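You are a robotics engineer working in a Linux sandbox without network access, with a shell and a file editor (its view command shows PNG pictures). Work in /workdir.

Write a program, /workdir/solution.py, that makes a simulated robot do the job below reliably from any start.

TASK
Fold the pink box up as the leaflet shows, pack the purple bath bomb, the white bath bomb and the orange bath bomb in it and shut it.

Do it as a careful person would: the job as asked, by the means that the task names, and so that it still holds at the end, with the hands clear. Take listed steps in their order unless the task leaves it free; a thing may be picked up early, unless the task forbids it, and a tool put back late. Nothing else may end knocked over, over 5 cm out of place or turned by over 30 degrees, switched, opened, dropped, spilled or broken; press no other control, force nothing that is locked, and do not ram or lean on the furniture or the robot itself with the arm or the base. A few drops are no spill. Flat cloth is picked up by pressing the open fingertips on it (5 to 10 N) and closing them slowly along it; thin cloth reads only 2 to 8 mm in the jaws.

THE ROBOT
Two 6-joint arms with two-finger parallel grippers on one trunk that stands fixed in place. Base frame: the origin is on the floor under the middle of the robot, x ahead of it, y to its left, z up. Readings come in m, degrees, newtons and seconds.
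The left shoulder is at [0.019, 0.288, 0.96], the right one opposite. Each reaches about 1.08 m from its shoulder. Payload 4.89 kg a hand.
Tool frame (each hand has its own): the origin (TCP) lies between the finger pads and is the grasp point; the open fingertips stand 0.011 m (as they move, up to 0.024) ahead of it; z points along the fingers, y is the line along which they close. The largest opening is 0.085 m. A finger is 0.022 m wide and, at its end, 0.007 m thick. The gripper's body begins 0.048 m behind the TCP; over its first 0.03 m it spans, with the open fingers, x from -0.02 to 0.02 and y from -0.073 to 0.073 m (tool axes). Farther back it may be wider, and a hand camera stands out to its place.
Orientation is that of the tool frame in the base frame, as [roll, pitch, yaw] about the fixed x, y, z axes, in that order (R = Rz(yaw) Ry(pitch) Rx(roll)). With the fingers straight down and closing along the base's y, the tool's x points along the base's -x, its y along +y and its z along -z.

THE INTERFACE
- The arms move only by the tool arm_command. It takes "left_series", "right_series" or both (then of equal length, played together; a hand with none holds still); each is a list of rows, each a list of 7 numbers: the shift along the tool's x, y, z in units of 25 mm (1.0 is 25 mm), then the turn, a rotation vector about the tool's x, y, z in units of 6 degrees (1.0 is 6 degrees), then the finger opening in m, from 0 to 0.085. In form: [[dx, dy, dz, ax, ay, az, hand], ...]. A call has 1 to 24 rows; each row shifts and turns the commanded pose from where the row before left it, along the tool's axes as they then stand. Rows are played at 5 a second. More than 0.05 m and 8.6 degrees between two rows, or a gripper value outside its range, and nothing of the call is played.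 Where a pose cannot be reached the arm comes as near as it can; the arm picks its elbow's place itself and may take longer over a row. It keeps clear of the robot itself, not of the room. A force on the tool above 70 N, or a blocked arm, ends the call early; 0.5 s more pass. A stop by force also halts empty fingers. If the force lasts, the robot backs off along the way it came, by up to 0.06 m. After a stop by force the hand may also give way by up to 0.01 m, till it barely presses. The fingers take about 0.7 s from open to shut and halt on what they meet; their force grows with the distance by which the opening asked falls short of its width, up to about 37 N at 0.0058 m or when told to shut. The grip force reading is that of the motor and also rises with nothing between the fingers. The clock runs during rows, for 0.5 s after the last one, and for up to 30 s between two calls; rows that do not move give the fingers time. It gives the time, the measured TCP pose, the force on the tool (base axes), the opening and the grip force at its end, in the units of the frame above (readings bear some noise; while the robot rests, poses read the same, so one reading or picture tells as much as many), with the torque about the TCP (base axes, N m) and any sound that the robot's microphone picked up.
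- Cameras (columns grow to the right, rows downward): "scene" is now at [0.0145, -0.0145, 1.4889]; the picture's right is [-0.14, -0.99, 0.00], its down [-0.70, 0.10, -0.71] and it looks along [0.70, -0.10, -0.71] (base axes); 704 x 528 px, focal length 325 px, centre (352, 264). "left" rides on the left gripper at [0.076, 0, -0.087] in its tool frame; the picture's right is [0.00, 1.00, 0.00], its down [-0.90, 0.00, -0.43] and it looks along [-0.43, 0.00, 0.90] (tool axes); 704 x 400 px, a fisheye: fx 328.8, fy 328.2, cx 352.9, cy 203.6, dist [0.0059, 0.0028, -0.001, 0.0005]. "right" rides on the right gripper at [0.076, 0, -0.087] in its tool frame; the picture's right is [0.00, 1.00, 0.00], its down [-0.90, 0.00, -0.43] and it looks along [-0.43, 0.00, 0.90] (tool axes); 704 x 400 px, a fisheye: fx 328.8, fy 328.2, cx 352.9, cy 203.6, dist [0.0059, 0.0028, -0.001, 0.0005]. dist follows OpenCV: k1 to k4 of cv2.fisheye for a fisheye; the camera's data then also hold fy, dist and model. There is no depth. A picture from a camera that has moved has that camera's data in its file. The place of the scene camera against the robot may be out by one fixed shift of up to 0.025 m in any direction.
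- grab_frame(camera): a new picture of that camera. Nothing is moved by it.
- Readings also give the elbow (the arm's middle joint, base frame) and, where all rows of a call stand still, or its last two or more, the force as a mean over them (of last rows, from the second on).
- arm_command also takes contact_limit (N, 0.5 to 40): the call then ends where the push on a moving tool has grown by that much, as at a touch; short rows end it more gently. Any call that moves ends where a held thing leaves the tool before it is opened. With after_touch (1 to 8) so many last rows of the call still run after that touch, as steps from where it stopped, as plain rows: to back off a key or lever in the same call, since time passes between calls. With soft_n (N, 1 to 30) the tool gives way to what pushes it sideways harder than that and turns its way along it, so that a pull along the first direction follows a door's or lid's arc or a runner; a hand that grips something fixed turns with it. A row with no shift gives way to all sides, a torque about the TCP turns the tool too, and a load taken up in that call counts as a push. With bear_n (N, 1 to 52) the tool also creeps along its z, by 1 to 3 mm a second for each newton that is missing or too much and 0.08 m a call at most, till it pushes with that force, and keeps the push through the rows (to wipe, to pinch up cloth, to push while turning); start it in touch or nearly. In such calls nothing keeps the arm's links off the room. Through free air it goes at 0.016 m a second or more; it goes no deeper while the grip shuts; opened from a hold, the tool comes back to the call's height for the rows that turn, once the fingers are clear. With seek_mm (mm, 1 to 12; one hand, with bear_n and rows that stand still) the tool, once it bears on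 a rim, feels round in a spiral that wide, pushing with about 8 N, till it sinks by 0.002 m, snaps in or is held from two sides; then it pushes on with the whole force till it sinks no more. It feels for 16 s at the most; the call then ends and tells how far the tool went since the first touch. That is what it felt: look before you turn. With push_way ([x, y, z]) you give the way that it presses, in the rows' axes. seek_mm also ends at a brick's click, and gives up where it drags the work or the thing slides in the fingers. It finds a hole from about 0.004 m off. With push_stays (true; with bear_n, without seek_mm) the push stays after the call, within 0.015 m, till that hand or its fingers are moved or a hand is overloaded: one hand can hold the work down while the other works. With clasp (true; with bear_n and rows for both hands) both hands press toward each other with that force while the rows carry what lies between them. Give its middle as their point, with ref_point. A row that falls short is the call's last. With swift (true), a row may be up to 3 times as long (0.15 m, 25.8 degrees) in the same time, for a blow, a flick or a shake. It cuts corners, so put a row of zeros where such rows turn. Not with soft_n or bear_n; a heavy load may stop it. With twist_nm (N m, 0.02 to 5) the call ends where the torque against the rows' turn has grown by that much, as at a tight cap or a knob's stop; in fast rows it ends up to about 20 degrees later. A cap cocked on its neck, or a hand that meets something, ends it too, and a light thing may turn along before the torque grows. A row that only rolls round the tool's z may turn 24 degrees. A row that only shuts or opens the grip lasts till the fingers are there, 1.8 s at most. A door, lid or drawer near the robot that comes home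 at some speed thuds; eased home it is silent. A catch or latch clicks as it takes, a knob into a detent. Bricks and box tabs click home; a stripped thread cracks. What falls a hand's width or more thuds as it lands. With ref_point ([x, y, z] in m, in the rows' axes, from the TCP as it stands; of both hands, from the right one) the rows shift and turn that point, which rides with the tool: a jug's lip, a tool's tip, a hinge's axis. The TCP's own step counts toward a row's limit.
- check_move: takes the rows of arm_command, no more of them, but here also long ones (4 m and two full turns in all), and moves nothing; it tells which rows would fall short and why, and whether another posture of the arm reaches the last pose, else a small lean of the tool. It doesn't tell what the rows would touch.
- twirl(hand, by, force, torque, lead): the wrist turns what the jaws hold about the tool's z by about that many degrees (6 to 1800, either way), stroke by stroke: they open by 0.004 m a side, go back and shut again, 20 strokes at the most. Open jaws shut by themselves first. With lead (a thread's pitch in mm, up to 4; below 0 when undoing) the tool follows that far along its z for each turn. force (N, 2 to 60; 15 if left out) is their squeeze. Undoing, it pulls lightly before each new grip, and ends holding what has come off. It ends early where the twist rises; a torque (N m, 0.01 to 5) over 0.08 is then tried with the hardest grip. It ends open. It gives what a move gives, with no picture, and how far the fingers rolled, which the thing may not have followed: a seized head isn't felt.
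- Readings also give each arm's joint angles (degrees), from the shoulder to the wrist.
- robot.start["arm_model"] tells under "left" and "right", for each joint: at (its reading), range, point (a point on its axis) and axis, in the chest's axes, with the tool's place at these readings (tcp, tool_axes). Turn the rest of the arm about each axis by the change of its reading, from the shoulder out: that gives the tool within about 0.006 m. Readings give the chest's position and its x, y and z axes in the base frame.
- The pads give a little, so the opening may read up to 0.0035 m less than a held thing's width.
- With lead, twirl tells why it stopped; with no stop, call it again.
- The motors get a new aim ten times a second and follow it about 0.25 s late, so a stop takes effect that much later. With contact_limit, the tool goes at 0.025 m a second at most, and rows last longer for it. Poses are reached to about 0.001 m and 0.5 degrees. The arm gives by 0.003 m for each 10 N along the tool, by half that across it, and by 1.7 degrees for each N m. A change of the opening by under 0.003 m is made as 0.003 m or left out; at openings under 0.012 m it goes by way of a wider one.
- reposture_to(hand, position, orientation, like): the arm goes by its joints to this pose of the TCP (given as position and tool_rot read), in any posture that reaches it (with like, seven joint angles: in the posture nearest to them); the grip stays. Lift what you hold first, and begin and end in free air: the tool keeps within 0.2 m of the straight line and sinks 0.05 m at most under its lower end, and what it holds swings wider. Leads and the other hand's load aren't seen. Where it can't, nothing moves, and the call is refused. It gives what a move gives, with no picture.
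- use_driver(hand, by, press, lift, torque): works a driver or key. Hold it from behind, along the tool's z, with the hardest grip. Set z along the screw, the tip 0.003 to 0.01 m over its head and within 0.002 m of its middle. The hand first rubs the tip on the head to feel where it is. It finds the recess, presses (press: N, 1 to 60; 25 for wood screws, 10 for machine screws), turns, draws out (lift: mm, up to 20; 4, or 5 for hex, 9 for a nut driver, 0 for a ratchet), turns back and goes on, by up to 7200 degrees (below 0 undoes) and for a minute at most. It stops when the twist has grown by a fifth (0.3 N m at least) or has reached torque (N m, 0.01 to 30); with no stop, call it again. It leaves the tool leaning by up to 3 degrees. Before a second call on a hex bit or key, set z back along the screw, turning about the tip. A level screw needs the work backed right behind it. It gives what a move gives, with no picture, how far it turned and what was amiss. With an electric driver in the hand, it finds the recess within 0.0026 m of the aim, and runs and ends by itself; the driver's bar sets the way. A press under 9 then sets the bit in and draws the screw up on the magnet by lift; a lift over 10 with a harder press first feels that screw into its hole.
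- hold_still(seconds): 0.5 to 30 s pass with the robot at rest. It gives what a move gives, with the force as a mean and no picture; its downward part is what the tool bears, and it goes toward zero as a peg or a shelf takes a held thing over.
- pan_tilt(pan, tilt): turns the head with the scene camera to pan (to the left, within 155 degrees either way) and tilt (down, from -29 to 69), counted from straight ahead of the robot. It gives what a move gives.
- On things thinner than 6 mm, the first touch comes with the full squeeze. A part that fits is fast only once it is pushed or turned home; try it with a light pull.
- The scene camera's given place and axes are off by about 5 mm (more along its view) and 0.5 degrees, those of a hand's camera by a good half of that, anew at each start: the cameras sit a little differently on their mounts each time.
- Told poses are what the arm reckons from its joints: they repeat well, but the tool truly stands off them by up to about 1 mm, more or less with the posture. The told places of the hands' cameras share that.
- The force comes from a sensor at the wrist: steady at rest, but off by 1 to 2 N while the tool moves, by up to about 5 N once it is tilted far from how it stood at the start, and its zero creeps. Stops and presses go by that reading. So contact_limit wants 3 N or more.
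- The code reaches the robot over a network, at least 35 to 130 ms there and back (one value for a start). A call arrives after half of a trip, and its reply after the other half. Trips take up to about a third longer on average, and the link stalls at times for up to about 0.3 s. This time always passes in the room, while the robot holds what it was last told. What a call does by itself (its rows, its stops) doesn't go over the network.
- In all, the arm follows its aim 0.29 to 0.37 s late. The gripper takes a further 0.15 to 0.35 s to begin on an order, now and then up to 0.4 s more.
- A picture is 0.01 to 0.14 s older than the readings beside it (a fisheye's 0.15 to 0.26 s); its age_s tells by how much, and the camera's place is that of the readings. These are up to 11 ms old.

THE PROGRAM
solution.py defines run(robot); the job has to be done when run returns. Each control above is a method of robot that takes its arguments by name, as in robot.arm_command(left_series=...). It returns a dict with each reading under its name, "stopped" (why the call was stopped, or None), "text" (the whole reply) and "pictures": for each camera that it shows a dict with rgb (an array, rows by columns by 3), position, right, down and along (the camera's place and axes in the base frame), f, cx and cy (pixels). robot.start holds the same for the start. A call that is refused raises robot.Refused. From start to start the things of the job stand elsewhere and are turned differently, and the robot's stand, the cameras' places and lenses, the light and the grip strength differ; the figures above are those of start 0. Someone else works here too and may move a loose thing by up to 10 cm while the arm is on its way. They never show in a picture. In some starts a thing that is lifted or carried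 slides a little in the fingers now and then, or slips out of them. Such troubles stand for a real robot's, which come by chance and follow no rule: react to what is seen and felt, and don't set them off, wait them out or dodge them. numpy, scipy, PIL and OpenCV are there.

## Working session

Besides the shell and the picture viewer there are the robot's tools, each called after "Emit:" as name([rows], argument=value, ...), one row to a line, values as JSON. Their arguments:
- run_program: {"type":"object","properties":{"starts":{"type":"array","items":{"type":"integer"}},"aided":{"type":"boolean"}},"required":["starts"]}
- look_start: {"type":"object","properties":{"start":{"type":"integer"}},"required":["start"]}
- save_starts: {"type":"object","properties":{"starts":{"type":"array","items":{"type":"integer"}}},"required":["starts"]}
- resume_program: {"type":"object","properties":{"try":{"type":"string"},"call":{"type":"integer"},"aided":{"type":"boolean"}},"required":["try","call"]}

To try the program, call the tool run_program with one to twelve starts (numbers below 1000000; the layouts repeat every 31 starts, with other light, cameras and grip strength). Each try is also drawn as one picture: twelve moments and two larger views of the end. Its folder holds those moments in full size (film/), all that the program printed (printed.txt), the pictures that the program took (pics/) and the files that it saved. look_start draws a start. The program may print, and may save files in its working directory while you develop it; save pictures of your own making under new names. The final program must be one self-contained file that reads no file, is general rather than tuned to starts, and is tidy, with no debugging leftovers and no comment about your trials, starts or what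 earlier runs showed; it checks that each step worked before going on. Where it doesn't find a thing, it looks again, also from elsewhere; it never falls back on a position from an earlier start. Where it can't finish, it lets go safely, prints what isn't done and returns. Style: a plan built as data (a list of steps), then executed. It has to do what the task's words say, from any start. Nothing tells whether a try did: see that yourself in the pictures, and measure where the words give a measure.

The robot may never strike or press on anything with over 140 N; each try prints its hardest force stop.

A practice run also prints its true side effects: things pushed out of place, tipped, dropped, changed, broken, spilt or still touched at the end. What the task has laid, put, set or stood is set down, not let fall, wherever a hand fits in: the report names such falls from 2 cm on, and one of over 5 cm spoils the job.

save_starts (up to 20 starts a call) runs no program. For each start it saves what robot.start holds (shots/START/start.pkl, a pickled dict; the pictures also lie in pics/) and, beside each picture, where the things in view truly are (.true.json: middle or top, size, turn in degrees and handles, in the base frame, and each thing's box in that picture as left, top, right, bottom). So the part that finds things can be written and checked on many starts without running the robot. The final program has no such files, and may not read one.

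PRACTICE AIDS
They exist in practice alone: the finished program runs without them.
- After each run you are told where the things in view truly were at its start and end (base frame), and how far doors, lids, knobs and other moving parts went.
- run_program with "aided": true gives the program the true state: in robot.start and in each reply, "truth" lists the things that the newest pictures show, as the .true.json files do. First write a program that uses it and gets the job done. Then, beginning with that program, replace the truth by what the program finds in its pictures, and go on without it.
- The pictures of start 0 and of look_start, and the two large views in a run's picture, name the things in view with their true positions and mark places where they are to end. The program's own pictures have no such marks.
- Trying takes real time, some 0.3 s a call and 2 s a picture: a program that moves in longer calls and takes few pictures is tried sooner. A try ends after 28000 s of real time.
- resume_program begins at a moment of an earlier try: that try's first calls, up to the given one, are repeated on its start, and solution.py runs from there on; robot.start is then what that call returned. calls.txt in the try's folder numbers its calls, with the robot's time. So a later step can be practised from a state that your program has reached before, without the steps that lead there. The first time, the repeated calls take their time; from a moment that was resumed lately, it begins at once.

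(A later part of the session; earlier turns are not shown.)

```bash
cd /workdir && cat src/a_core.py src/b_box.py
```

```text
"""Fold the pink box, pack the three bath bombs in it and shut it.

Lengths are metres and angles degrees. The box frame has its origin on the table under the middle
of the box's floor, y toward the lid and x toward the far side. A "way" is a tuple
(middle of the fingertips, orientation of the tool, opening of the fingers).
"""
import re
from collections import namedtuple
from copy import copy

import cv2
import numpy as np
from scipy import ndimage
from scipy.spatial.transform import Rotation

X, Y, Z = np.eye(3)
HANDS = ("left", "right")
SIDE = {"left": 1, "right": -1}
OTHER = {"left": "right", "right": "left"}


class Trouble(Exception):
    """A step met something that it did not expect."""


class Retry(Trouble):
    """A step ran through, but its check shows that it has to be done again."""


def sind(angle):
    return np.sin(np.radians(angle))


def cosd(angle):
    return np.cos(np.radians(angle))


def unit(vector):
    return vector / np.linalg.norm(vector, axis=-1, keepdims=True)


def rot(axis, angle):
    return Rotation.from_rotvec(np.asarray(axis, float) * np.radians(angle)).as_matrix()


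def heading(angle):
    return np.array([cosd(angle), sind(angle), 0.0])


def bearing(vector):
    return float(np.degrees(np.arctan2(vector[1], vector[0])))


def wrap(angle, period=360.0):
    return (angle + period / 2) % period - period / 2


class Frame:
    """A place on the table: an origin and a turn about the vertical."""

    def __init__(self, x, y, z, yaw):
        self.origin, self.yaw, self.axes = np.array([x, y, z], float), float(yaw), rot(Z, yaw)

    def point(self, local):
        return self.origin + np.asarray(local, float) @ self.axes.T

    def local(self, point):
        return (np.asarray(point, float) - self.origin) @ self.axes

    def way(self, way):
        return self.point(way[0]), self.axes @ way[1], way[2]

    def toward(self, other, share):
        origin = self.origin + share * (other.origin - self.origin)
        return Frame(*origin, self.yaw + share * wrap(other.yaw - self.yaw))

    def distance(self, other):
        """About how far the corners of the box lie apart in the two places."""
        turn = np.radians(abs(wrap(other.yaw - self.yaw)))
        return float(np.linalg.norm(other.origin - self.origin) + 0.12 * turn)


# ------------------------------------------------------------------------------------ the arms

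OPEN = 0.085
FINGER_HALF_WIDTH, FINGER_END = 0.011, 0.007
GIVE = 0.00045                      # how far an arm gives for each newton
SHOULDER = {hand: np.array([0.06, 0.42 * SIDE[hand], 0.96]) for hand in HANDS}
ARM_LENGTH, ARM_OFFSET, WRIST_LINK, TOOL_LENGTH = 0.817, 0.134, 0.1, 0.242
DOWN = np.diag([-1.0, 1.0, -1.0])   # fingers down, closing along y, camera toward the robot
ACROSS = {hand: rot(Z, -90 * SIDE[hand]) @ DOWN for hand in HANDS}   # closing along x


def finger_reach(gap):
    """How far the fingertips stand ahead of the TCP."""
    return np.sqrt(0.0575 ** 2 - (0.037 - (OPEN - gap) / 2) ** 2) - 0.033


def tip_corners(tool):
    """The corners of the shut fingertips, from their middle."""
    return np.array([[i * FINGER_HALF_WIDTH, j * FINGER_END, 0] for i in (-1, 1) for j in (-1, 1)]) @ tool.T


def wrist_state(hand, tip, tool, gap):
    """The reach that the arm has to spare at these ways, and the angle of its last joint."""
    along = tool[..., 2]
    wrist = tip - along * (finger_reach(np.asarray(gap)) + TOOL_LENGTH)[..., None] - SHOULDER[hand]
    span = np.maximum(np.hypot(wrist[..., 0], wrist[..., 1]), ARM_OFFSET)
    swing = np.arctan2(wrist[..., 1], wrist[..., 0]) + SIDE[hand] * np.arcsin(ARM_OFFSET / span)
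    out = np.stack([np.cos(swing), np.sin(swing), 0 * swing], -1)
    link = unit(-along[..., 2:] * out + (along * out).sum(-1, keepdims=True) * Z)
    stretch = np.hypot(np.sqrt(span ** 2 - ARM_OFFSET ** 2) - WRIST_LINK * (link * out).sum(-1),
                       wrist[..., 2] - WRIST_LINK * link[..., 2])
    roll = np.arctan2((link * tool[..., 1]).sum(-1), -(link * tool[..., 0]).sum(-1))
    return ARM_LENGTH - stretch, np.degrees(roll)


class Arms:
    """Moves the hands along ways given in the base frame."""

    def __init__(self, robot):
        self.robot, self.last, self.sounds = robot, robot.start, ""
        self.aim = {hand: (*self.tcp(hand), min(OPEN, self.gap(hand))) for hand in HANDS}

    def tcp(self, hand):
        turn = Rotation.from_euler("xyz", self.last[hand + "_tool_rot"], degrees=True)
        return np.array(self.last[hand + "_position"]), turn.as_matrix()

    def gap(self, hand):
        return float(self.last[hand + "_finger_gap"])

    def force(self, hand):
        return np.array(self.last[hand + "_contact_force"])

    def tip(self, hand):
        place, tool = self.tcp(hand)
        return place + tool[:, 2] * finger_reach(np.clip(self.gap(hand), 0, OPEN))

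    def way(self, hand):
        """The way that the hand was last sent to."""
        place, tool, gap = self.aim[hand]
        return place + tool[:, 2] * finger_reach(gap), tool, gap

    def sync(self, hand):
        self.aim[hand] = (*self.tcp(hand), self.aim[hand][2])

    def rows(self, hand, ways, step):
        """The rows that lead along these ways, each with the way that it reaches."""
        place, tool, _ = self.aim[hand]
        rows = []
        for tip, goal_tool, gap in ways:
            goal = tip - goal_tool[:, 2] * finger_reach(gap)
            turn = Rotation.from_matrix(tool.T @ goal_tool).as_rotvec(degrees=True)
            count = max(1, int(np.ceil(max(np.linalg.norm(goal - place) / step, np.linalg.norm(turn) / 8))))
            part = Rotation.from_rotvec(turn / count, degrees=True).as_matrix()
            for point in np.linspace(place, goal, count + 1)[1:]:
                row = [float(value) for value in (*tool.T @ (point - place) / 0.025, *turn / count / 6, gap)]
                place, tool = point, tool @ part
                rows.append((row, (place + tool[:, 2] * finger_reach(gap), tool, gap)))
            place, tool = goal, goal_tool
            self.aim[hand] = (place, tool, gap)
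        return rows

    def play(self, ways, step=0.04, **options):
        """Plays the ways of one or both hands. Tells whether a touch ended the move."""
        rows = {hand: self.rows(hand, ways[hand], step) for hand in ways}
        count = max(len(series) for series in rows.values())
        for series in rows.values():
            series += [([0.0] * 6 + series[-1][0][6:], series[-1][1])] * (count - len(series))
        for first in range(0, count, 24):
            call = {hand + "_series": [row for row, _ in rows[hand][first:first + 24]] for hand in rows}
            self.last = self.robot.arm_command(**call, **options)
            text, stopped = self.last["text"], self.last["stopped"]
            self.sounds += "".join(line for line in text.splitlines() if line.startswith("heard"))
            if stopped or "out of reach" in text:
                row = re.search(r"row (\d+)", text)
                done = min(first + (int(row[1]) if row else 1), count)
                rest = {hand: [way for _, way in rows[hand][min(done, count - 1):]] for hand in rows}
                holds = {hand: [self.way(hand)] for hand in HANDS if hand not in rows}
                for hand in rows:
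                    self.aim[hand] = (*self.tcp(hand), rows[hand][done - 1][0][6])
                for hand in HANDS if stopped else ():   # a stop ends the push of both hands
                    self.sync(hand)
                if stopped and "left the tool" in stopped:   # a finger that was pushed aside came free
                    if holds:
                        self.play(holds, 0.01)
                    return self.play(rest, step, **options)
                if stopped and "contact_limit" in options and "changed by" in stopped:
                    return True
                raise Trouble(stopped or "a pose is out of reach")
        return False

    def move(self, hand, ways, step=0.04, **options):
        return self.play({hand: ways}, step, **options)

    def shift(self, hand, by, step=0.04, **options):
        tip, tool, gap = self.way(hand)
        return self.move(hand, [(tip + by, tool, gap)], step, **options)

    def route(self, hand, way, height):
        """Ways that lead to `way` over `height`, with the last joint kept off its ends."""
        tip, tool, gap = self.way(hand)
        start, end = (point + Z * max(0.0, height - point[2]) for point in (tip, way[0]))
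        ways = [(start, tool, gap)] if start[2] > tip[2] + 0.005 else []
        if abs(wrist_state(hand, start, tool, gap)[1] - wrist_state(hand, end, *way[1:])[1]) > 140:
            middle = (start + end) / 2
            out = (middle - SHOULDER[hand]) * (X + Y)
            middle = middle - unit(out) * max(0.0, np.linalg.norm(out) - 0.8)
            ways.append((middle, rot(Z, bearing(out)) @ DOWN, way[2]))
        return ways + [(end, *way[1:]), way]

    def travel(self, ways, height):
        """Takes one or both hands through free air to these ways."""
        self.play({hand: self.route(hand, way, height) for hand, way in ways.items()}, 0.045)
        for hand in ways:
            self.sync(hand)

    def wait(self, seconds):
        self.last = self.robot.hold_still(seconds=seconds)


# ------------------------------------------------------------------------------------- the box

CARD = 0.0028
WALL_TOP = 0.057
Panel = namedtuple("Panel", "parent hinge out length outline")


def mirrored(half):
    """An outline from its half with x > 0."""
    return half + [(-x, y) for x, y in reversed(half)]


def cut_panels():
    """The panels of the blank as it lies flat. Each outline begins and ends at its hinge."""
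    shapes = {
        "floor": (None, (0, 0), Y, 0, mirrored([(0.0815, -0.0865), (0.0815, 0.0866)])),
        "front wall": ("floor", (0, -0.0865), -Y, 0.0509, mirrored([(0.0825, -0.0865), (0.0825, -0.1374)])),
        "wall top": ("front wall", (0, -0.1374), -Y, 0.0069, mirrored([(0.0825, -0.1374), (0.079, -0.1443)])),
        "inner wall": ("wall top", (0, -0.1443), -Y, 0.0472, mirrored(
            [(0.079, -0.1443), (0.075, -0.1915), (0.061, -0.1915), (0.061, -0.1945), (0.029, -0.1945),
             (0.029, -0.1915)])),
        "back wall": ("floor", (0, 0.0866), Y, 0.0511, mirrored([(0.0815, 0.0866), (0.0815, 0.1377)])),
        "lid": ("back wall", (0, 0.1377), Y, 0.1631, mirrored([(0.077, 0.1377), (0.077, 0.3008)])),
        "flap": ("lid", (0, 0.3008), Y, 0.042, mirrored([(0.0715, 0.3008), (0.061, 0.343)])),
    }
    wing = [(0.0068, 0), (0.008, 0.007), (0.011, 0.0135), (0.015, 0.0185), (0.024, 0.0265), (0.038, 0.0355),
            (0.052, 0.0418), (0.138, 0.0418), (0.1555, 0)]
    ear = [(0.084, 0.083), (0.084, 0.1415), (0.121, 0.1415), (0.1305, 0.121), (0.1305, 0.083)]
    side = [(0.0815, -0.0835), (0.1327, -0.0835), (0.1327, 0.0835), (0.0815, 0.0835)]
    for where, sx in (("near", -1), ("far", 1)):
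        shapes[f"{where} side"] = ("floor", (sx * 0.0815, 0), sx * X, 0.0512, [(sx * x, y) for x, y in side])
        shapes[f"{where} wing"] = ("lid", (sx * 0.077, 0), sx * X, 0.042,
                                   [(sx * (0.077 + depth), 0.1377 + along) for along, depth in wing])
        for end, sy in (("back", 1), ("front", -1)):
            shapes[f"{where} {end} ear"] = (f"{where} side", (0, sy * 0.083), sy * Y, 0.058,
                                            [(sx * x, sy * y) for x, y in ear])
    return {name: Panel(parent, np.array([*hinge, 0.0]), out, length, np.array(outline))
            for name, (parent, hinge, out, length, outline) in shapes.items()}


PANELS = cut_panels()


def panel_poses(angles):
    """For each panel, the turn and the shift that take it from the flat blank to its folded place."""
    poses = {"floor": (np.eye(3), np.zeros(3))}
    for name, panel in PANELS.items():
        if panel.parent:
            turn, pivot = rot(np.cross(panel.out, Z), angles[name]), panel.hinge + Z * CARD / 2
            axes, origin = poses[panel.parent]
            poses[name] = (axes @ turn, origin + axes @ (pivot - turn @ pivot))
    return poses
```

```bash
cd /workdir && cat src/c_picture.py
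```

```text
# ------------------------------------------------------------------------------------ pictures

def arm_spheres(model, reading, hand):
    """Rows of (x, y, z, radius) that together cover an arm and its fingers."""
    turn, shift, joints = np.eye(3), np.array(reading["chest position"], float), []
    for at, now, axis, point in zip(model["at"], reading[hand + "_joint angles"], model["axis"], model["point"]):
        joints.append(shift + turn @ point)
        step = rot(axis, now - at)
        shift, turn = shift + turn @ (point - step @ point), turn @ step
    along = unit(shift + turn @ model["tcp"] - joints[6])
    links = [(joints[1], joints[3] + joints[1] - joints[0], 0.075), (joints[3], joints[4], 0.06),
             (joints[4], joints[5], 0.062), (joints[5], joints[6] - along * 0.1, 0.055),
             (joints[6] - along * 0.11, joints[6] + along * 0.02, 0.052)]
    tool = Rotation.from_euler("xyz", reading[hand + "_tool_rot"], degrees=True).as_matrix()
    gap = np.clip(reading[hand + "_finger_gap"], 0, OPEN)
    parts = [((0.04, 0, -0.1), (0.085, 0, -0.095), 0.025), ((0, -0.055, -0.06), (0, 0.055, -0.06), 0.022)]
    for side in (-1, 1):
        pad = np.array([0, side * (gap / 2 + 0.003), finger_reach(gap) - 0.002])
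        knuckle = pad + (0, side * 0.012, -0.047)
        parts += [(pad, pad - Z * 0.04, 0.013), (knuckle, (0, side * 0.05, -0.06), 0.02)]
    links += [(*(reading[hand + "_position"] + np.array([a, b]) @ tool.T), radius) for a, b, radius in parts]
    return np.array([(*(a + share * (b - a)), radius) for a, b, radius in links for share in np.linspace(0, 1, 12)])


def disk(size):
    return cv2.getStructuringElement(cv2.MORPH_ELLIPSE, (size, size))


def opened(mask, size):
    return cv2.morphologyEx(mask.astype(np.uint8), cv2.MORPH_OPEN, disk(size)) > 0


def grown(mask, size):
    return cv2.dilate(mask.astype(np.uint8), disk(size)) > 0


def largest(mask):
    labels, count = ndimage.label(mask)
    return labels == 1 + np.argmax(np.bincount(labels.ravel())[1:]) if count else mask


def shrunk(image, level):
    return cv2.resize(image.astype(np.float32), None, fx=1 / level, fy=1 / level, interpolation=cv2.INTER_AREA)


class Picture:
    """One frame of a camera. `offset` is how it differs from its told data: a shift, a turn and a zoom."""

    def __init__(self, camera, data, offset, spheres):
        self.camera, self.data, self.offset = camera, data, offset
        self.size = data["rgb"].shape[1::-1]
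        self.middle = np.array([data["cx"], data["cy"]]) - 0.5
        self.focal = np.array([data["f"], data.get("fy", data["f"])])
        self.tilts = np.linspace(0, np.radians(110 if "dist" in data else 75), 800)
        self.radii = np.tan(self.tilts)
        if "dist" in data:
            self.radii = self.tilts * np.polyval([*data["dist"][::-1], 1], self.tilts ** 2)
        self.open_view = self.clear_of(spheres)
        self.read_colours()

    def pose(self, offset=None):
        offset = self.offset if offset is None else offset
        axes = np.column_stack([self.data[key] for key in ("right", "down", "along")])
        return self.data["position"] + axes @ offset[:3], axes @ rot(offset[3:6], 1)

    def project(self, points, offset=None):
        offset = self.offset if offset is None else offset
        place, axes = self.pose(offset)
        seen = (points - place) @ axes
        aside = np.hypot(seen[..., 0], seen[..., 1]) + 1e-9
        radius = np.interp(np.arctan2(aside, seen[..., 2]), self.tilts, self.radii)
        return self.middle + self.focal * (1 + offset[6]) * seen[..., :2] * (radius / aside)[..., None]

    def rays(self, pixels):
        flat = (pixels - self.middle) / self.focal / (1 + self.offset[6])
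        radius = np.linalg.norm(flat, axis=-1, keepdims=True) + 1e-9
        tilt = np.interp(radius, self.radii, self.tilts)
        return np.concatenate([flat / radius * np.sin(tilt), np.cos(tilt)], -1) @ self.pose()[1].T

    def on_level(self, pixels, height):
        """Where the rays of these pixels meet the level plane at this height."""
        place, rays = self.pose()[0], self.rays(pixels)
        return place + rays * ((height - place[2]) / np.minimum(rays[..., 2:], -0.05))

    def sample(self, image, points):
        """The image's values where a grid of points shows in it; 0 outside it."""
        pixels = self.project(points).astype(np.float32)
        return cv2.remap(image.astype(np.float32), pixels[..., 0], pixels[..., 1], cv2.INTER_LINEAR)

    def clear_of(self, spheres):
        """The pixels that none of these spheres hides."""
        width, height = self.size
        rays = self.rays(np.mgrid[:height:4, :width:4][::-1].transpose(1, 2, 0) + 1.5)
        to_sphere = spheres[:, :3] - self.pose()[0]
        graze = np.sqrt(np.maximum((to_sphere ** 2).sum(1) - spheres[:, 3] ** 2, 0))
        hidden = (rays @ to_sphere.T > np.where(graze > 0.04, graze, np.inf)).any(-1)
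        hidden |= rays @ self.pose()[1][:, 2] < cosd(61)   # the rim of a fisheye's picture
        return cv2.resize(hidden.astype(np.uint8), self.size, interpolation=cv2.INTER_NEAREST) == 0

    def without(self, spheres):
        """The same picture, less what these spheres hide."""
        rest = copy(self)
        if len(spheres):
            rest.open_view = self.open_view & self.clear_of(np.array(spheres))
        return rest

    def read_colours(self):
        """Balances the picture on the grey of the table and tells how pink each pixel is, from 0 to 1."""
        rgb = cv2.GaussianBlur(self.data["rgb"].astype(np.float32), (0, 0), 0.6) + 3
        red, blue = (np.log(rgb[..., k] / rgb[..., 1]) for k in (0, 2))
        lit = (rgb.max(-1) > 45) & (rgb.max(-1) < 245) & self.open_view
        bins = np.arange(-0.8, 0.81, 0.02)
        counts = ndimage.gaussian_filter(np.histogram2d(red[lit], blue[lit], [bins, bins])[0], 1.5)
        hues = bins[:-1] + 0.01
        likely = np.exp(-(hues[:, None] ** 2 + hues ** 2) / 0.06)
        with_card = np.roll(counts, (-19, -2), (0, 1)) + 0.01 * counts.max()
        grey_red, grey_blue = hues[list(np.unravel_index(np.argmax(counts * with_card * likely), counts.shape))]
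        table = lit & (np.hypot(red - grey_red, blue - grey_blue) < 0.07)
        card = largest(opened(lit & (np.hypot(red - grey_red - 0.38, blue - grey_blue) < 0.12), 5))
        beside = table & grown(card, 41)
        table = beside if beside.sum() > 1000 else table
        self.rgb = rgb / (np.median(rgb[table], 0) if table.any() else 120)
        self.red, self.blue = (np.log(self.rgb[..., k] / self.rgb[..., 1]) for k in (0, 2))
        self.light = self.rgb.mean(-1)
        excess = self.rgb[..., 0] - self.rgb[..., 1:].max(-1)
        card = opened((self.red > 0.2) & (np.abs(self.blue / (self.red + 1e-6) - 0.15) < 0.65) & (excess > 0.07), 3)
        full = cv2.dilate(cv2.GaussianBlur(excess, (0, 0), 0.8) * card, disk(7))
        self.pink = np.clip((excess / np.maximum(full, 0.05) - 0.15) / 0.7, 0, 1) * (full > 0)
        black = opened((self.light < 0.36) & (excess < 0.07) & (self.blue < 0.3), 5)
        self.black = grown(black, 7)   # deep shadows, and what the spheres miss of the grippers

    def weights(self, level):
        """How far each pixel tells about the box, `level` times smaller."""
        return shrunk(self.open_view & ~self.black, level)


# ----------------------------------------------------------------------------- seeing the box

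def rim(panel):
    """A panel's outline in short pieces, and which of these are cut across the flutes and so look grey."""
    corners = panel.outline.copy()
    corners[[0, -1]] -= panel.out[:2] * 0.001 * bool(panel.parent)
    pieces = [np.linspace(a, b, 1 + int(np.linalg.norm(b - a) / 0.012), endpoint=False)
              for a, b in zip(corners, np.roll(corners, -1, 0))]
    points = np.vstack(pieces)
    middles = (points + np.roll(points, -1, 0)) / 2
    cut = np.abs(middles - points) @ (-1, 1) > 0
    for other in PANELS.values():
        if other.parent and (other is panel or PANELS[other.parent] is panel):
            ends = other.outline[[0, -1]]
            cut &= ~((middles > ends.min(0) - 0.0012) & (middles < ends.max(0) + 0.0012)).all(1)
    return np.column_stack([points, 0 * points[:, 0]]), cut


RIMS = {name: rim(panel) for name, panel in PANELS.items()}
SLOTS = np.array([[(sx * x, y, CARD) for x, y in ((0.027, -0.0775), (0.063, -0.0775), (0.063, -0.082), (0.027, -0.082))]
                  for sx in (-1, 1)])


def cut_edges(poses, eye):
    """The pieces of cut edge that can be seen from `eye`, as quadrangles."""
    quads, owners = [], []
    for name, (axes, origin) in poses.items():
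        points, cut = RIMS[name]
        start, end = points[cut], np.roll(points, -1, 0)[cut]
        outward = np.cross(end - start, Z) * np.sign(np.cross(points, np.roll(points, -1, 0))[:, 2].sum())
        facing = (outward * ((eye - origin) @ axes - start)).sum(1) > 0
        quad = np.stack([start, end, end + Z * CARD, start + Z * CARD], 1)[facing] @ axes.T + origin
        quads.append(quad[quad[:, :, 2].mean(1) > 0.006])
        owners += [name] * len(quads[-1])
    quads, owners = np.concatenate(quads), np.array(owners, str)
    shown = np.ones(len(quads), bool)
    for name, (axes, origin) in poses.items():
        start, end = (quads.mean(1) - origin) @ axes - Z * CARD / 2, (eye - origin) @ axes - Z * CARD / 2
        share = start[:, 2:] / (start[:, 2:] - end[2])
        through = (start + share * (end - start))[:, :2]
        outline = PANELS[name].outline
        inside = ((through > outline.min(0)) & (through < outline.max(0))).all(1)
        shown &= ~(inside & (share[:, 0] > 0) & (share[:, 0] < 1) & (owners != name))
    return quads[shown]


def frame_of(state):
    return Frame(*(state[key] for key in PLACE))


PLACE = ("x", "y", "z", "yaw")


def mount(camera):
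    """The keys of a camera's offset in a state."""
    return [(camera, index) for index in range(7)]


def draw_box(picture, state, level):
    """The pinkness that the picture should show in this state, `level` times smaller."""
    box, poses = frame_of(state), panel_poses(state)
    offset = np.array([state[key] for key in mount(picture.camera)])
    eye = box.local(picture.pose(offset)[0])
    size = np.array(picture.size) // level
    canvas = np.zeros(2 * size[::-1], np.uint8)

    def paint(polygons, value):
        pixels = (picture.project(box.point(polygons), offset) + 0.5) * 2 / level - 0.5
        cv2.fillPoly(canvas, np.round(pixels * 16).astype(np.int32), value, shift=4)

    for name, (axes, origin) in poses.items():
        face = Z * CARD * (((eye - origin) @ axes)[2] > CARD / 2)
        paint(((RIMS[name][0] + face) @ axes.T + origin)[None], 255)
    if level <= 2:
        edges = cut_edges(poses, eye)
        if state["front wall"] < 10 and state["near side"] < 10:
            edges = np.concatenate([edges, SLOTS])
        if len(edges):
            paint(edges, 0)
    return cv2.resize(canvas, tuple(size), interpolation=cv2.INTER_AREA).astype(np.float32) / 255


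def mismatch(picture, state, level):
    """What is drawn less what is seen, where the view is open."""
    difference = draw_box(picture, state, level) - shrunk(picture.pink, level)
    return cv2.GaussianBlur(difference * picture.weights(level), (0, 0), 1.0)


def misfit(picture, state):
    """The share of the drawn box that the picture plainly contradicts; 1 if little of it is in view."""
    drawn = (draw_box(picture, state, 2) > 0.5) & (picture.weights(2) > 0.5)
    patches, _ = ndimage.label(drawn | opened(shrunk(picture.pink, 2) > 0.5, 3))
    joined = np.isin(patches, patches[drawn])   # not the pink drawings of the leaflet
    wrong = opened(np.abs(mismatch(picture, state, 2)) > 0.55, 3) & grown(drawn, 15) & joined
    return wrong.sum() / drawn.sum() if drawn.sum() > 300 else 1.0


def probe(key, picture, state):
    """The change of this key of the state that moves the drawing by about a pixel."""
    angle = 1 / picture.focal[0]
    length = angle * np.linalg.norm(picture.pose()[0] - frame_of(state).origin)
    if key in PANELS or key == "yaw":
        return np.degrees(length / (0.05 if key in PANELS else 0.2))
    return length if key in PLACE or key[1] < 3 else np.degrees(angle) if key[1] < 6 else 2 * angle


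def fit(pictures, state, spreads, levels, prior=None):
    """The state that best explains the pictures. `spreads` names what may change, and about how far."""
    state, keys, spread = dict(state), list(spreads), np.array(list(spreads.values()))
    prior = np.array([(prior or state)[key] for key in keys])
    for level in levels:
        normal = np.diag(spread ** -2.0)
        pull = normal @ (prior - [state[key] for key in keys])
        for picture in pictures:
            error = mismatch(picture, state, level)
            slopes = np.zeros((len(keys) + 1, *error.shape), np.float32)
            for index, key in enumerate(keys):
                if isinstance(key, str) or key[0] == picture.camera:
                    step = 0.7 * level * probe(key, picture, state)
                    ahead, behind = (mismatch(picture, {**state, key: state[key] + s}, level) for s in (step, -step))
                    slopes[index] = (ahead - behind) / (2 * step)
            drawn = cv2.GaussianBlur(draw_box(picture, state, level), (0, 0), 1.0)
            slopes[-1] = np.hypot(*np.gradient(drawn)) * picture.weights(level)
            trust = 0.5 / (1 + cv2.blur(error ** 2, (5, 5)) / (0.03 * level)) ** 2
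            used = np.abs(slopes).max(0) > 0
            rows = slopes[:, used].astype(float)
            both, push = rows * trust[used] @ rows.T, -rows * trust[used] @ error[used]
            thickness = both[:-1, -1] / (both[-1, -1] + 1.0)   # edges may look a little fat or thin
            normal += both[:-1, :-1] - np.outer(thickness, both[-1, :-1])
            pull += push[:-1] - thickness * push[-1]
        for key, change in zip(keys, np.linalg.solve(normal, pull)):
            state[key] += change
    return state


def ranked(picture, states, level):
    """These states, from the one that explains the picture best."""
    return sorted(states, key=lambda state: (mismatch(picture, state, level) ** 2).sum())


def best_shape(picture, state, shapes):
    """The state with the one of these sets of panel angles that explains the picture best."""
    return ranked(picture, [{**state, **shape} for shape in shapes], 2)[0]


def find_moved(picture, state):
    """The state of a box that has been pushed some way from where this state has it."""
    shifts = np.linspace(-0.12, 0.12, 7)
    guesses = [{**state, "x": state["x"] + dx, "y": state["y"] + dy, "yaw": state["yaw"] + turn}
               for dx in shifts for dy in shifts for turn in (-20, 0, 20)]
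    return ranked(picture, [fit([picture], guess, dict(x=0.1, y=0.1, yaw=15), (8,) * 6 + (4,) * 3)
                            for guess in ranked(picture, guesses, 8)[:3]], 4)[0]


def swing(name, most):
    """The shapes in which one panel stands anywhere up to this angle."""
    return [{name: float(angle)} for angle in range(0, most, 3)]


def find_blank(picture, state):
    """The state of a flat blank that the picture shows whole, from the size and the axis of its pink patch."""
    patch = largest(~opened(~opened(picture.pink > 0.5, 3), 3))
    if patch.sum() < 1000:
        return None
    outline = max(cv2.findContours(patch.astype(np.uint8), cv2.RETR_EXTERNAL, cv2.CHAIN_APPROX_NONE)[0], key=len)
    eye = picture.pose()[0]
    seen = cv2.moments((picture.on_level(outline[:, 0].astype(float), eye[2] - 1) - eye)[:, :2].astype(np.float32))
    drop = np.sqrt(sum(cv2.contourArea(panel.outline.astype(np.float32)) for panel in PANELS.values()) / seen["m00"])
    middle = eye + drop * np.array([seen["m10"] / seen["m00"], seen["m01"] / seen["m00"], -1])
    axis = np.degrees(np.arctan2(2 * seen["mu11"], seen["mu20"] - seen["mu02"])) / 2
    found = []
    for toward_lid in (axis, axis + 180):
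        guess = dict(zip(PLACE, (*middle - 0.066 * heading(toward_lid), wrap(toward_lid - 90))))
        found.append(fit([picture], {**state, **guess}, dict(x=0.1, y=0.1, z=0.1, yaw=20), (4, 4, 2, 2, 2, 1, 1)))
    best = min(found, key=lambda guess: misfit(picture, guess))
    return best if misfit(picture, best) < 0.04 else None


# ---------------------------------------------------------------------- seeing the bath bombs

BOMB_HEIGHT, WHITE_RADIUS = 0.0215, 0.0245
Bomb = namedtuple("Bomb", "middle outline whole")


def level_grid(middle, span, cell):
    steps = np.arange(-span, span, cell)
    return middle + steps[:, None, None] * X + steps[None, :, None] * Y


def coloured(picture, colour):
    if colour == "purple":
        return (picture.blue > 0.17) & (picture.red > 0.04) & (picture.blue > picture.red) & (picture.light > 0.13)
    return (picture.blue < -0.25) & (picture.red > 0.2) & (picture.light > 0.13)


def whiteness(picture, grid, cell, known):
    """For each point of the grid, how much it looks like the middle of a pale, patterned disk that stands there."""
    def smooth(image, width):
        return cv2.GaussianBlur(image, (0, 0), width / cell)

    top = grid + Z * BOMB_HEIGHT
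    upper, lower = (np.log(picture.sample(picture.rgb.min(-1), level) + 0.1) for level in (top, grid))
    pale = np.where(known, smooth((2 * upper + np.minimum(upper, lower)) / 3, 0.0015), np.nan)
    rises = []
    for angle in range(0, 360, 15):
        inner, outer = (np.roll(pale, -np.round(heading(angle)[:2] * radius / cell).astype(int), (0, 1))
                        for radius in (WHITE_RADIUS - 0.004, WHITE_RADIUS + 0.005))
        rises.append(np.nan_to_num(np.clip(inner - outer, -0.1, 0.25)))
    face = (int(0.03 / cell),) * 2
    grain = np.abs(smooth(upper, 0.0008) - smooth(upper, 0.0025)) > (0.006 if picture.camera == "scene" else 0.013)
    tint = np.hypot(*(cv2.blur(picture.sample(hue, top), face) for hue in (picture.red - 0.04, picture.blue + 0.05)))
    return np.sort(rises, 0)[2:18].mean(0) * (tint < 0.14) * (cv2.blur(grain.astype(np.float32), face) > 0.45)


def see_bomb(picture, colour, near, span, allowed=None):
    """The bath bomb that stands within `span` of the point `near`, on that point's level; None if none shows."""
    cell = 0.001 if span < 0.2 else 0.002
    grid = level_grid(near, span, cell)
    top = grid + Z * BOMB_HEIGHT
    known = picture.sample(picture.open_view, top) > 0.99
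    allowed = known if allowed is None else known & allowed(grid)
    if colour == "white":
        score = whiteness(picture, grid, cell, known) * allowed
        score *= score > np.where(np.linalg.norm(grid - near, axis=-1) < 0.015, 0.06, 0.135)
        if not score.any():
            return None
        peak = largest(score > 0.95 * score.max())
        patch = np.linalg.norm(grid - grid[peak].mean(0), axis=-1) < WHITE_RADIUS
    else:
        shows = coloured(picture, colour)
        patch = ndimage.binary_fill_holes(np.minimum(picture.sample(shows, top), picture.sample(shows, grid)) > 0.5)
        patch = largest(opened(patch & allowed, 3))
        if patch.sum() * cell ** 2 < 0.0005:
            return None
    outline = max(cv2.findContours(patch.astype(np.uint8), cv2.RETR_EXTERNAL, cv2.CHAIN_APPROX_NONE)[0], key=len)
    whole = known[grown(patch, 5)].all() and not (patch[[0, -1]].any() or patch[:, [0, -1]].any())
    return Bomb(grid[patch].mean(0), grid[outline[:, 0, 1], outline[:, 0, 0]], whole)


# --------------------------------------------------------------------------- seeing the table

class Table:
    """The table's top round the blank: its front edge, its two ends and the large things that stand on it."""

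    CELL = 0.004

    def __init__(self, picture, box):
        things = largest(picture.pink > 0.3) | coloured(picture, "purple") | coloured(picture, "orange")
        shown = picture.open_view & ~grown(opened(things, 3), 7)

        def slopes(frame, inward, along):
            """The slopes of the colours across and along a grid in this frame, and where they are known."""
            grid = frame.point(np.arange(*inward, self.CELL)[:, None, None] * X
                               + np.arange(*along, self.CELL)[None, :, None] * Y)
            known = ~grown(picture.sample(shown, grid) < 0.99, 5)
            return *np.gradient(np.log(picture.sample(picture.rgb, grid) + 0.05), axis=(0, 1)), known, grid

        def front(angle):
            """How much of a straight edge there is at each step from the blank toward the robot."""
            across, _, known, _ = slopes(Frame(*box.origin, angle + 180), (0.02, 0.38), (-0.42, 0.42))
            steps = np.minimum(np.linalg.norm(across, axis=-1), 0.06) * known
            return steps.sum(1) / np.maximum(known.sum(1), 70)

        angle = max(np.arange(-80, 81, 2.0), key=lambda angle: front(angle).max())
        angle = max(angle + np.arange(-2, 2.1, 0.25), key=lambda angle: (np.diff(front(angle)) ** 2).sum())
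        depth = 0.02 + np.argmax(front(angle) > 0.55 * front(angle).max()) * self.CELL
        self.frame = Frame(*box.origin - depth * heading(angle), angle)
        self.ends = []
        for sign in (-1, 1):
            across, along, known, _ = (part[:, ::sign] for part in
                                       slopes(self.frame, (-0.024, 0.26), sorted((0.25 * sign, 0.95 * sign))))
            steps = np.linalg.norm(cv2.blur(along, (1, 5)), axis=-1)
            line = (np.minimum(steps - cv2.erode(steps, np.ones((1, 7))), 0.04) / 0.04 * known)[10:].mean(0)
            rises = np.linalg.norm(cv2.blur(across, (3, 1))[:8], axis=-1)
            edge = np.minimum(rises / 0.07, 1).mean(0) * known[:8].all(0)
            stops = np.convolve(edge, np.repeat([-1, 0, 1], [20, 3, 20]) / 20, "same")
            score = (line + stops)[20:-20]
            self.ends.append(sign * (0.25 + self.CELL * (20 + np.argmax(score > 0.7 * score.max()))))
        across, along, known, grid = slopes(self.frame, (0.0, 0.7), (-0.9, 0.9))
        busy = (np.hypot(across, along).max(-1) > 0.07) & known & (self.inside(grid) > 0.02)
        labels, _ = ndimage.label(opened(~opened(~busy, 7), 3))
        large = (labels > 0) & (np.bincount(labels.ravel())[labels] * self.CELL ** 2 > 0.008)
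        large[-1] = True
        self.room_map = ndimage.distance_transform_edt(~large) * self.CELL

    def inside(self, points):
        """How far these points lie inside the edges."""
        local = self.frame.local(points)
        return np.minimum(local[..., 0], np.minimum(local[..., 1] - self.ends[0], self.ends[1] - local[..., 1]))

    def room(self, points):
        """How far these points lie from the large things."""
        cells = np.round((self.frame.local(points)[..., :2] + (0, 0.9)) / self.CELL).astype(int)
        cells = np.clip(cells, 0, np.array(self.room_map.shape) - 1)
        return self.room_map[cells[..., 0], cells[..., 1]]

    def holds(self, points):
        """Whether a loose thing could stand at these points."""
        return (self.inside(points) > 0) & (self.room(points) > 0.01)
```

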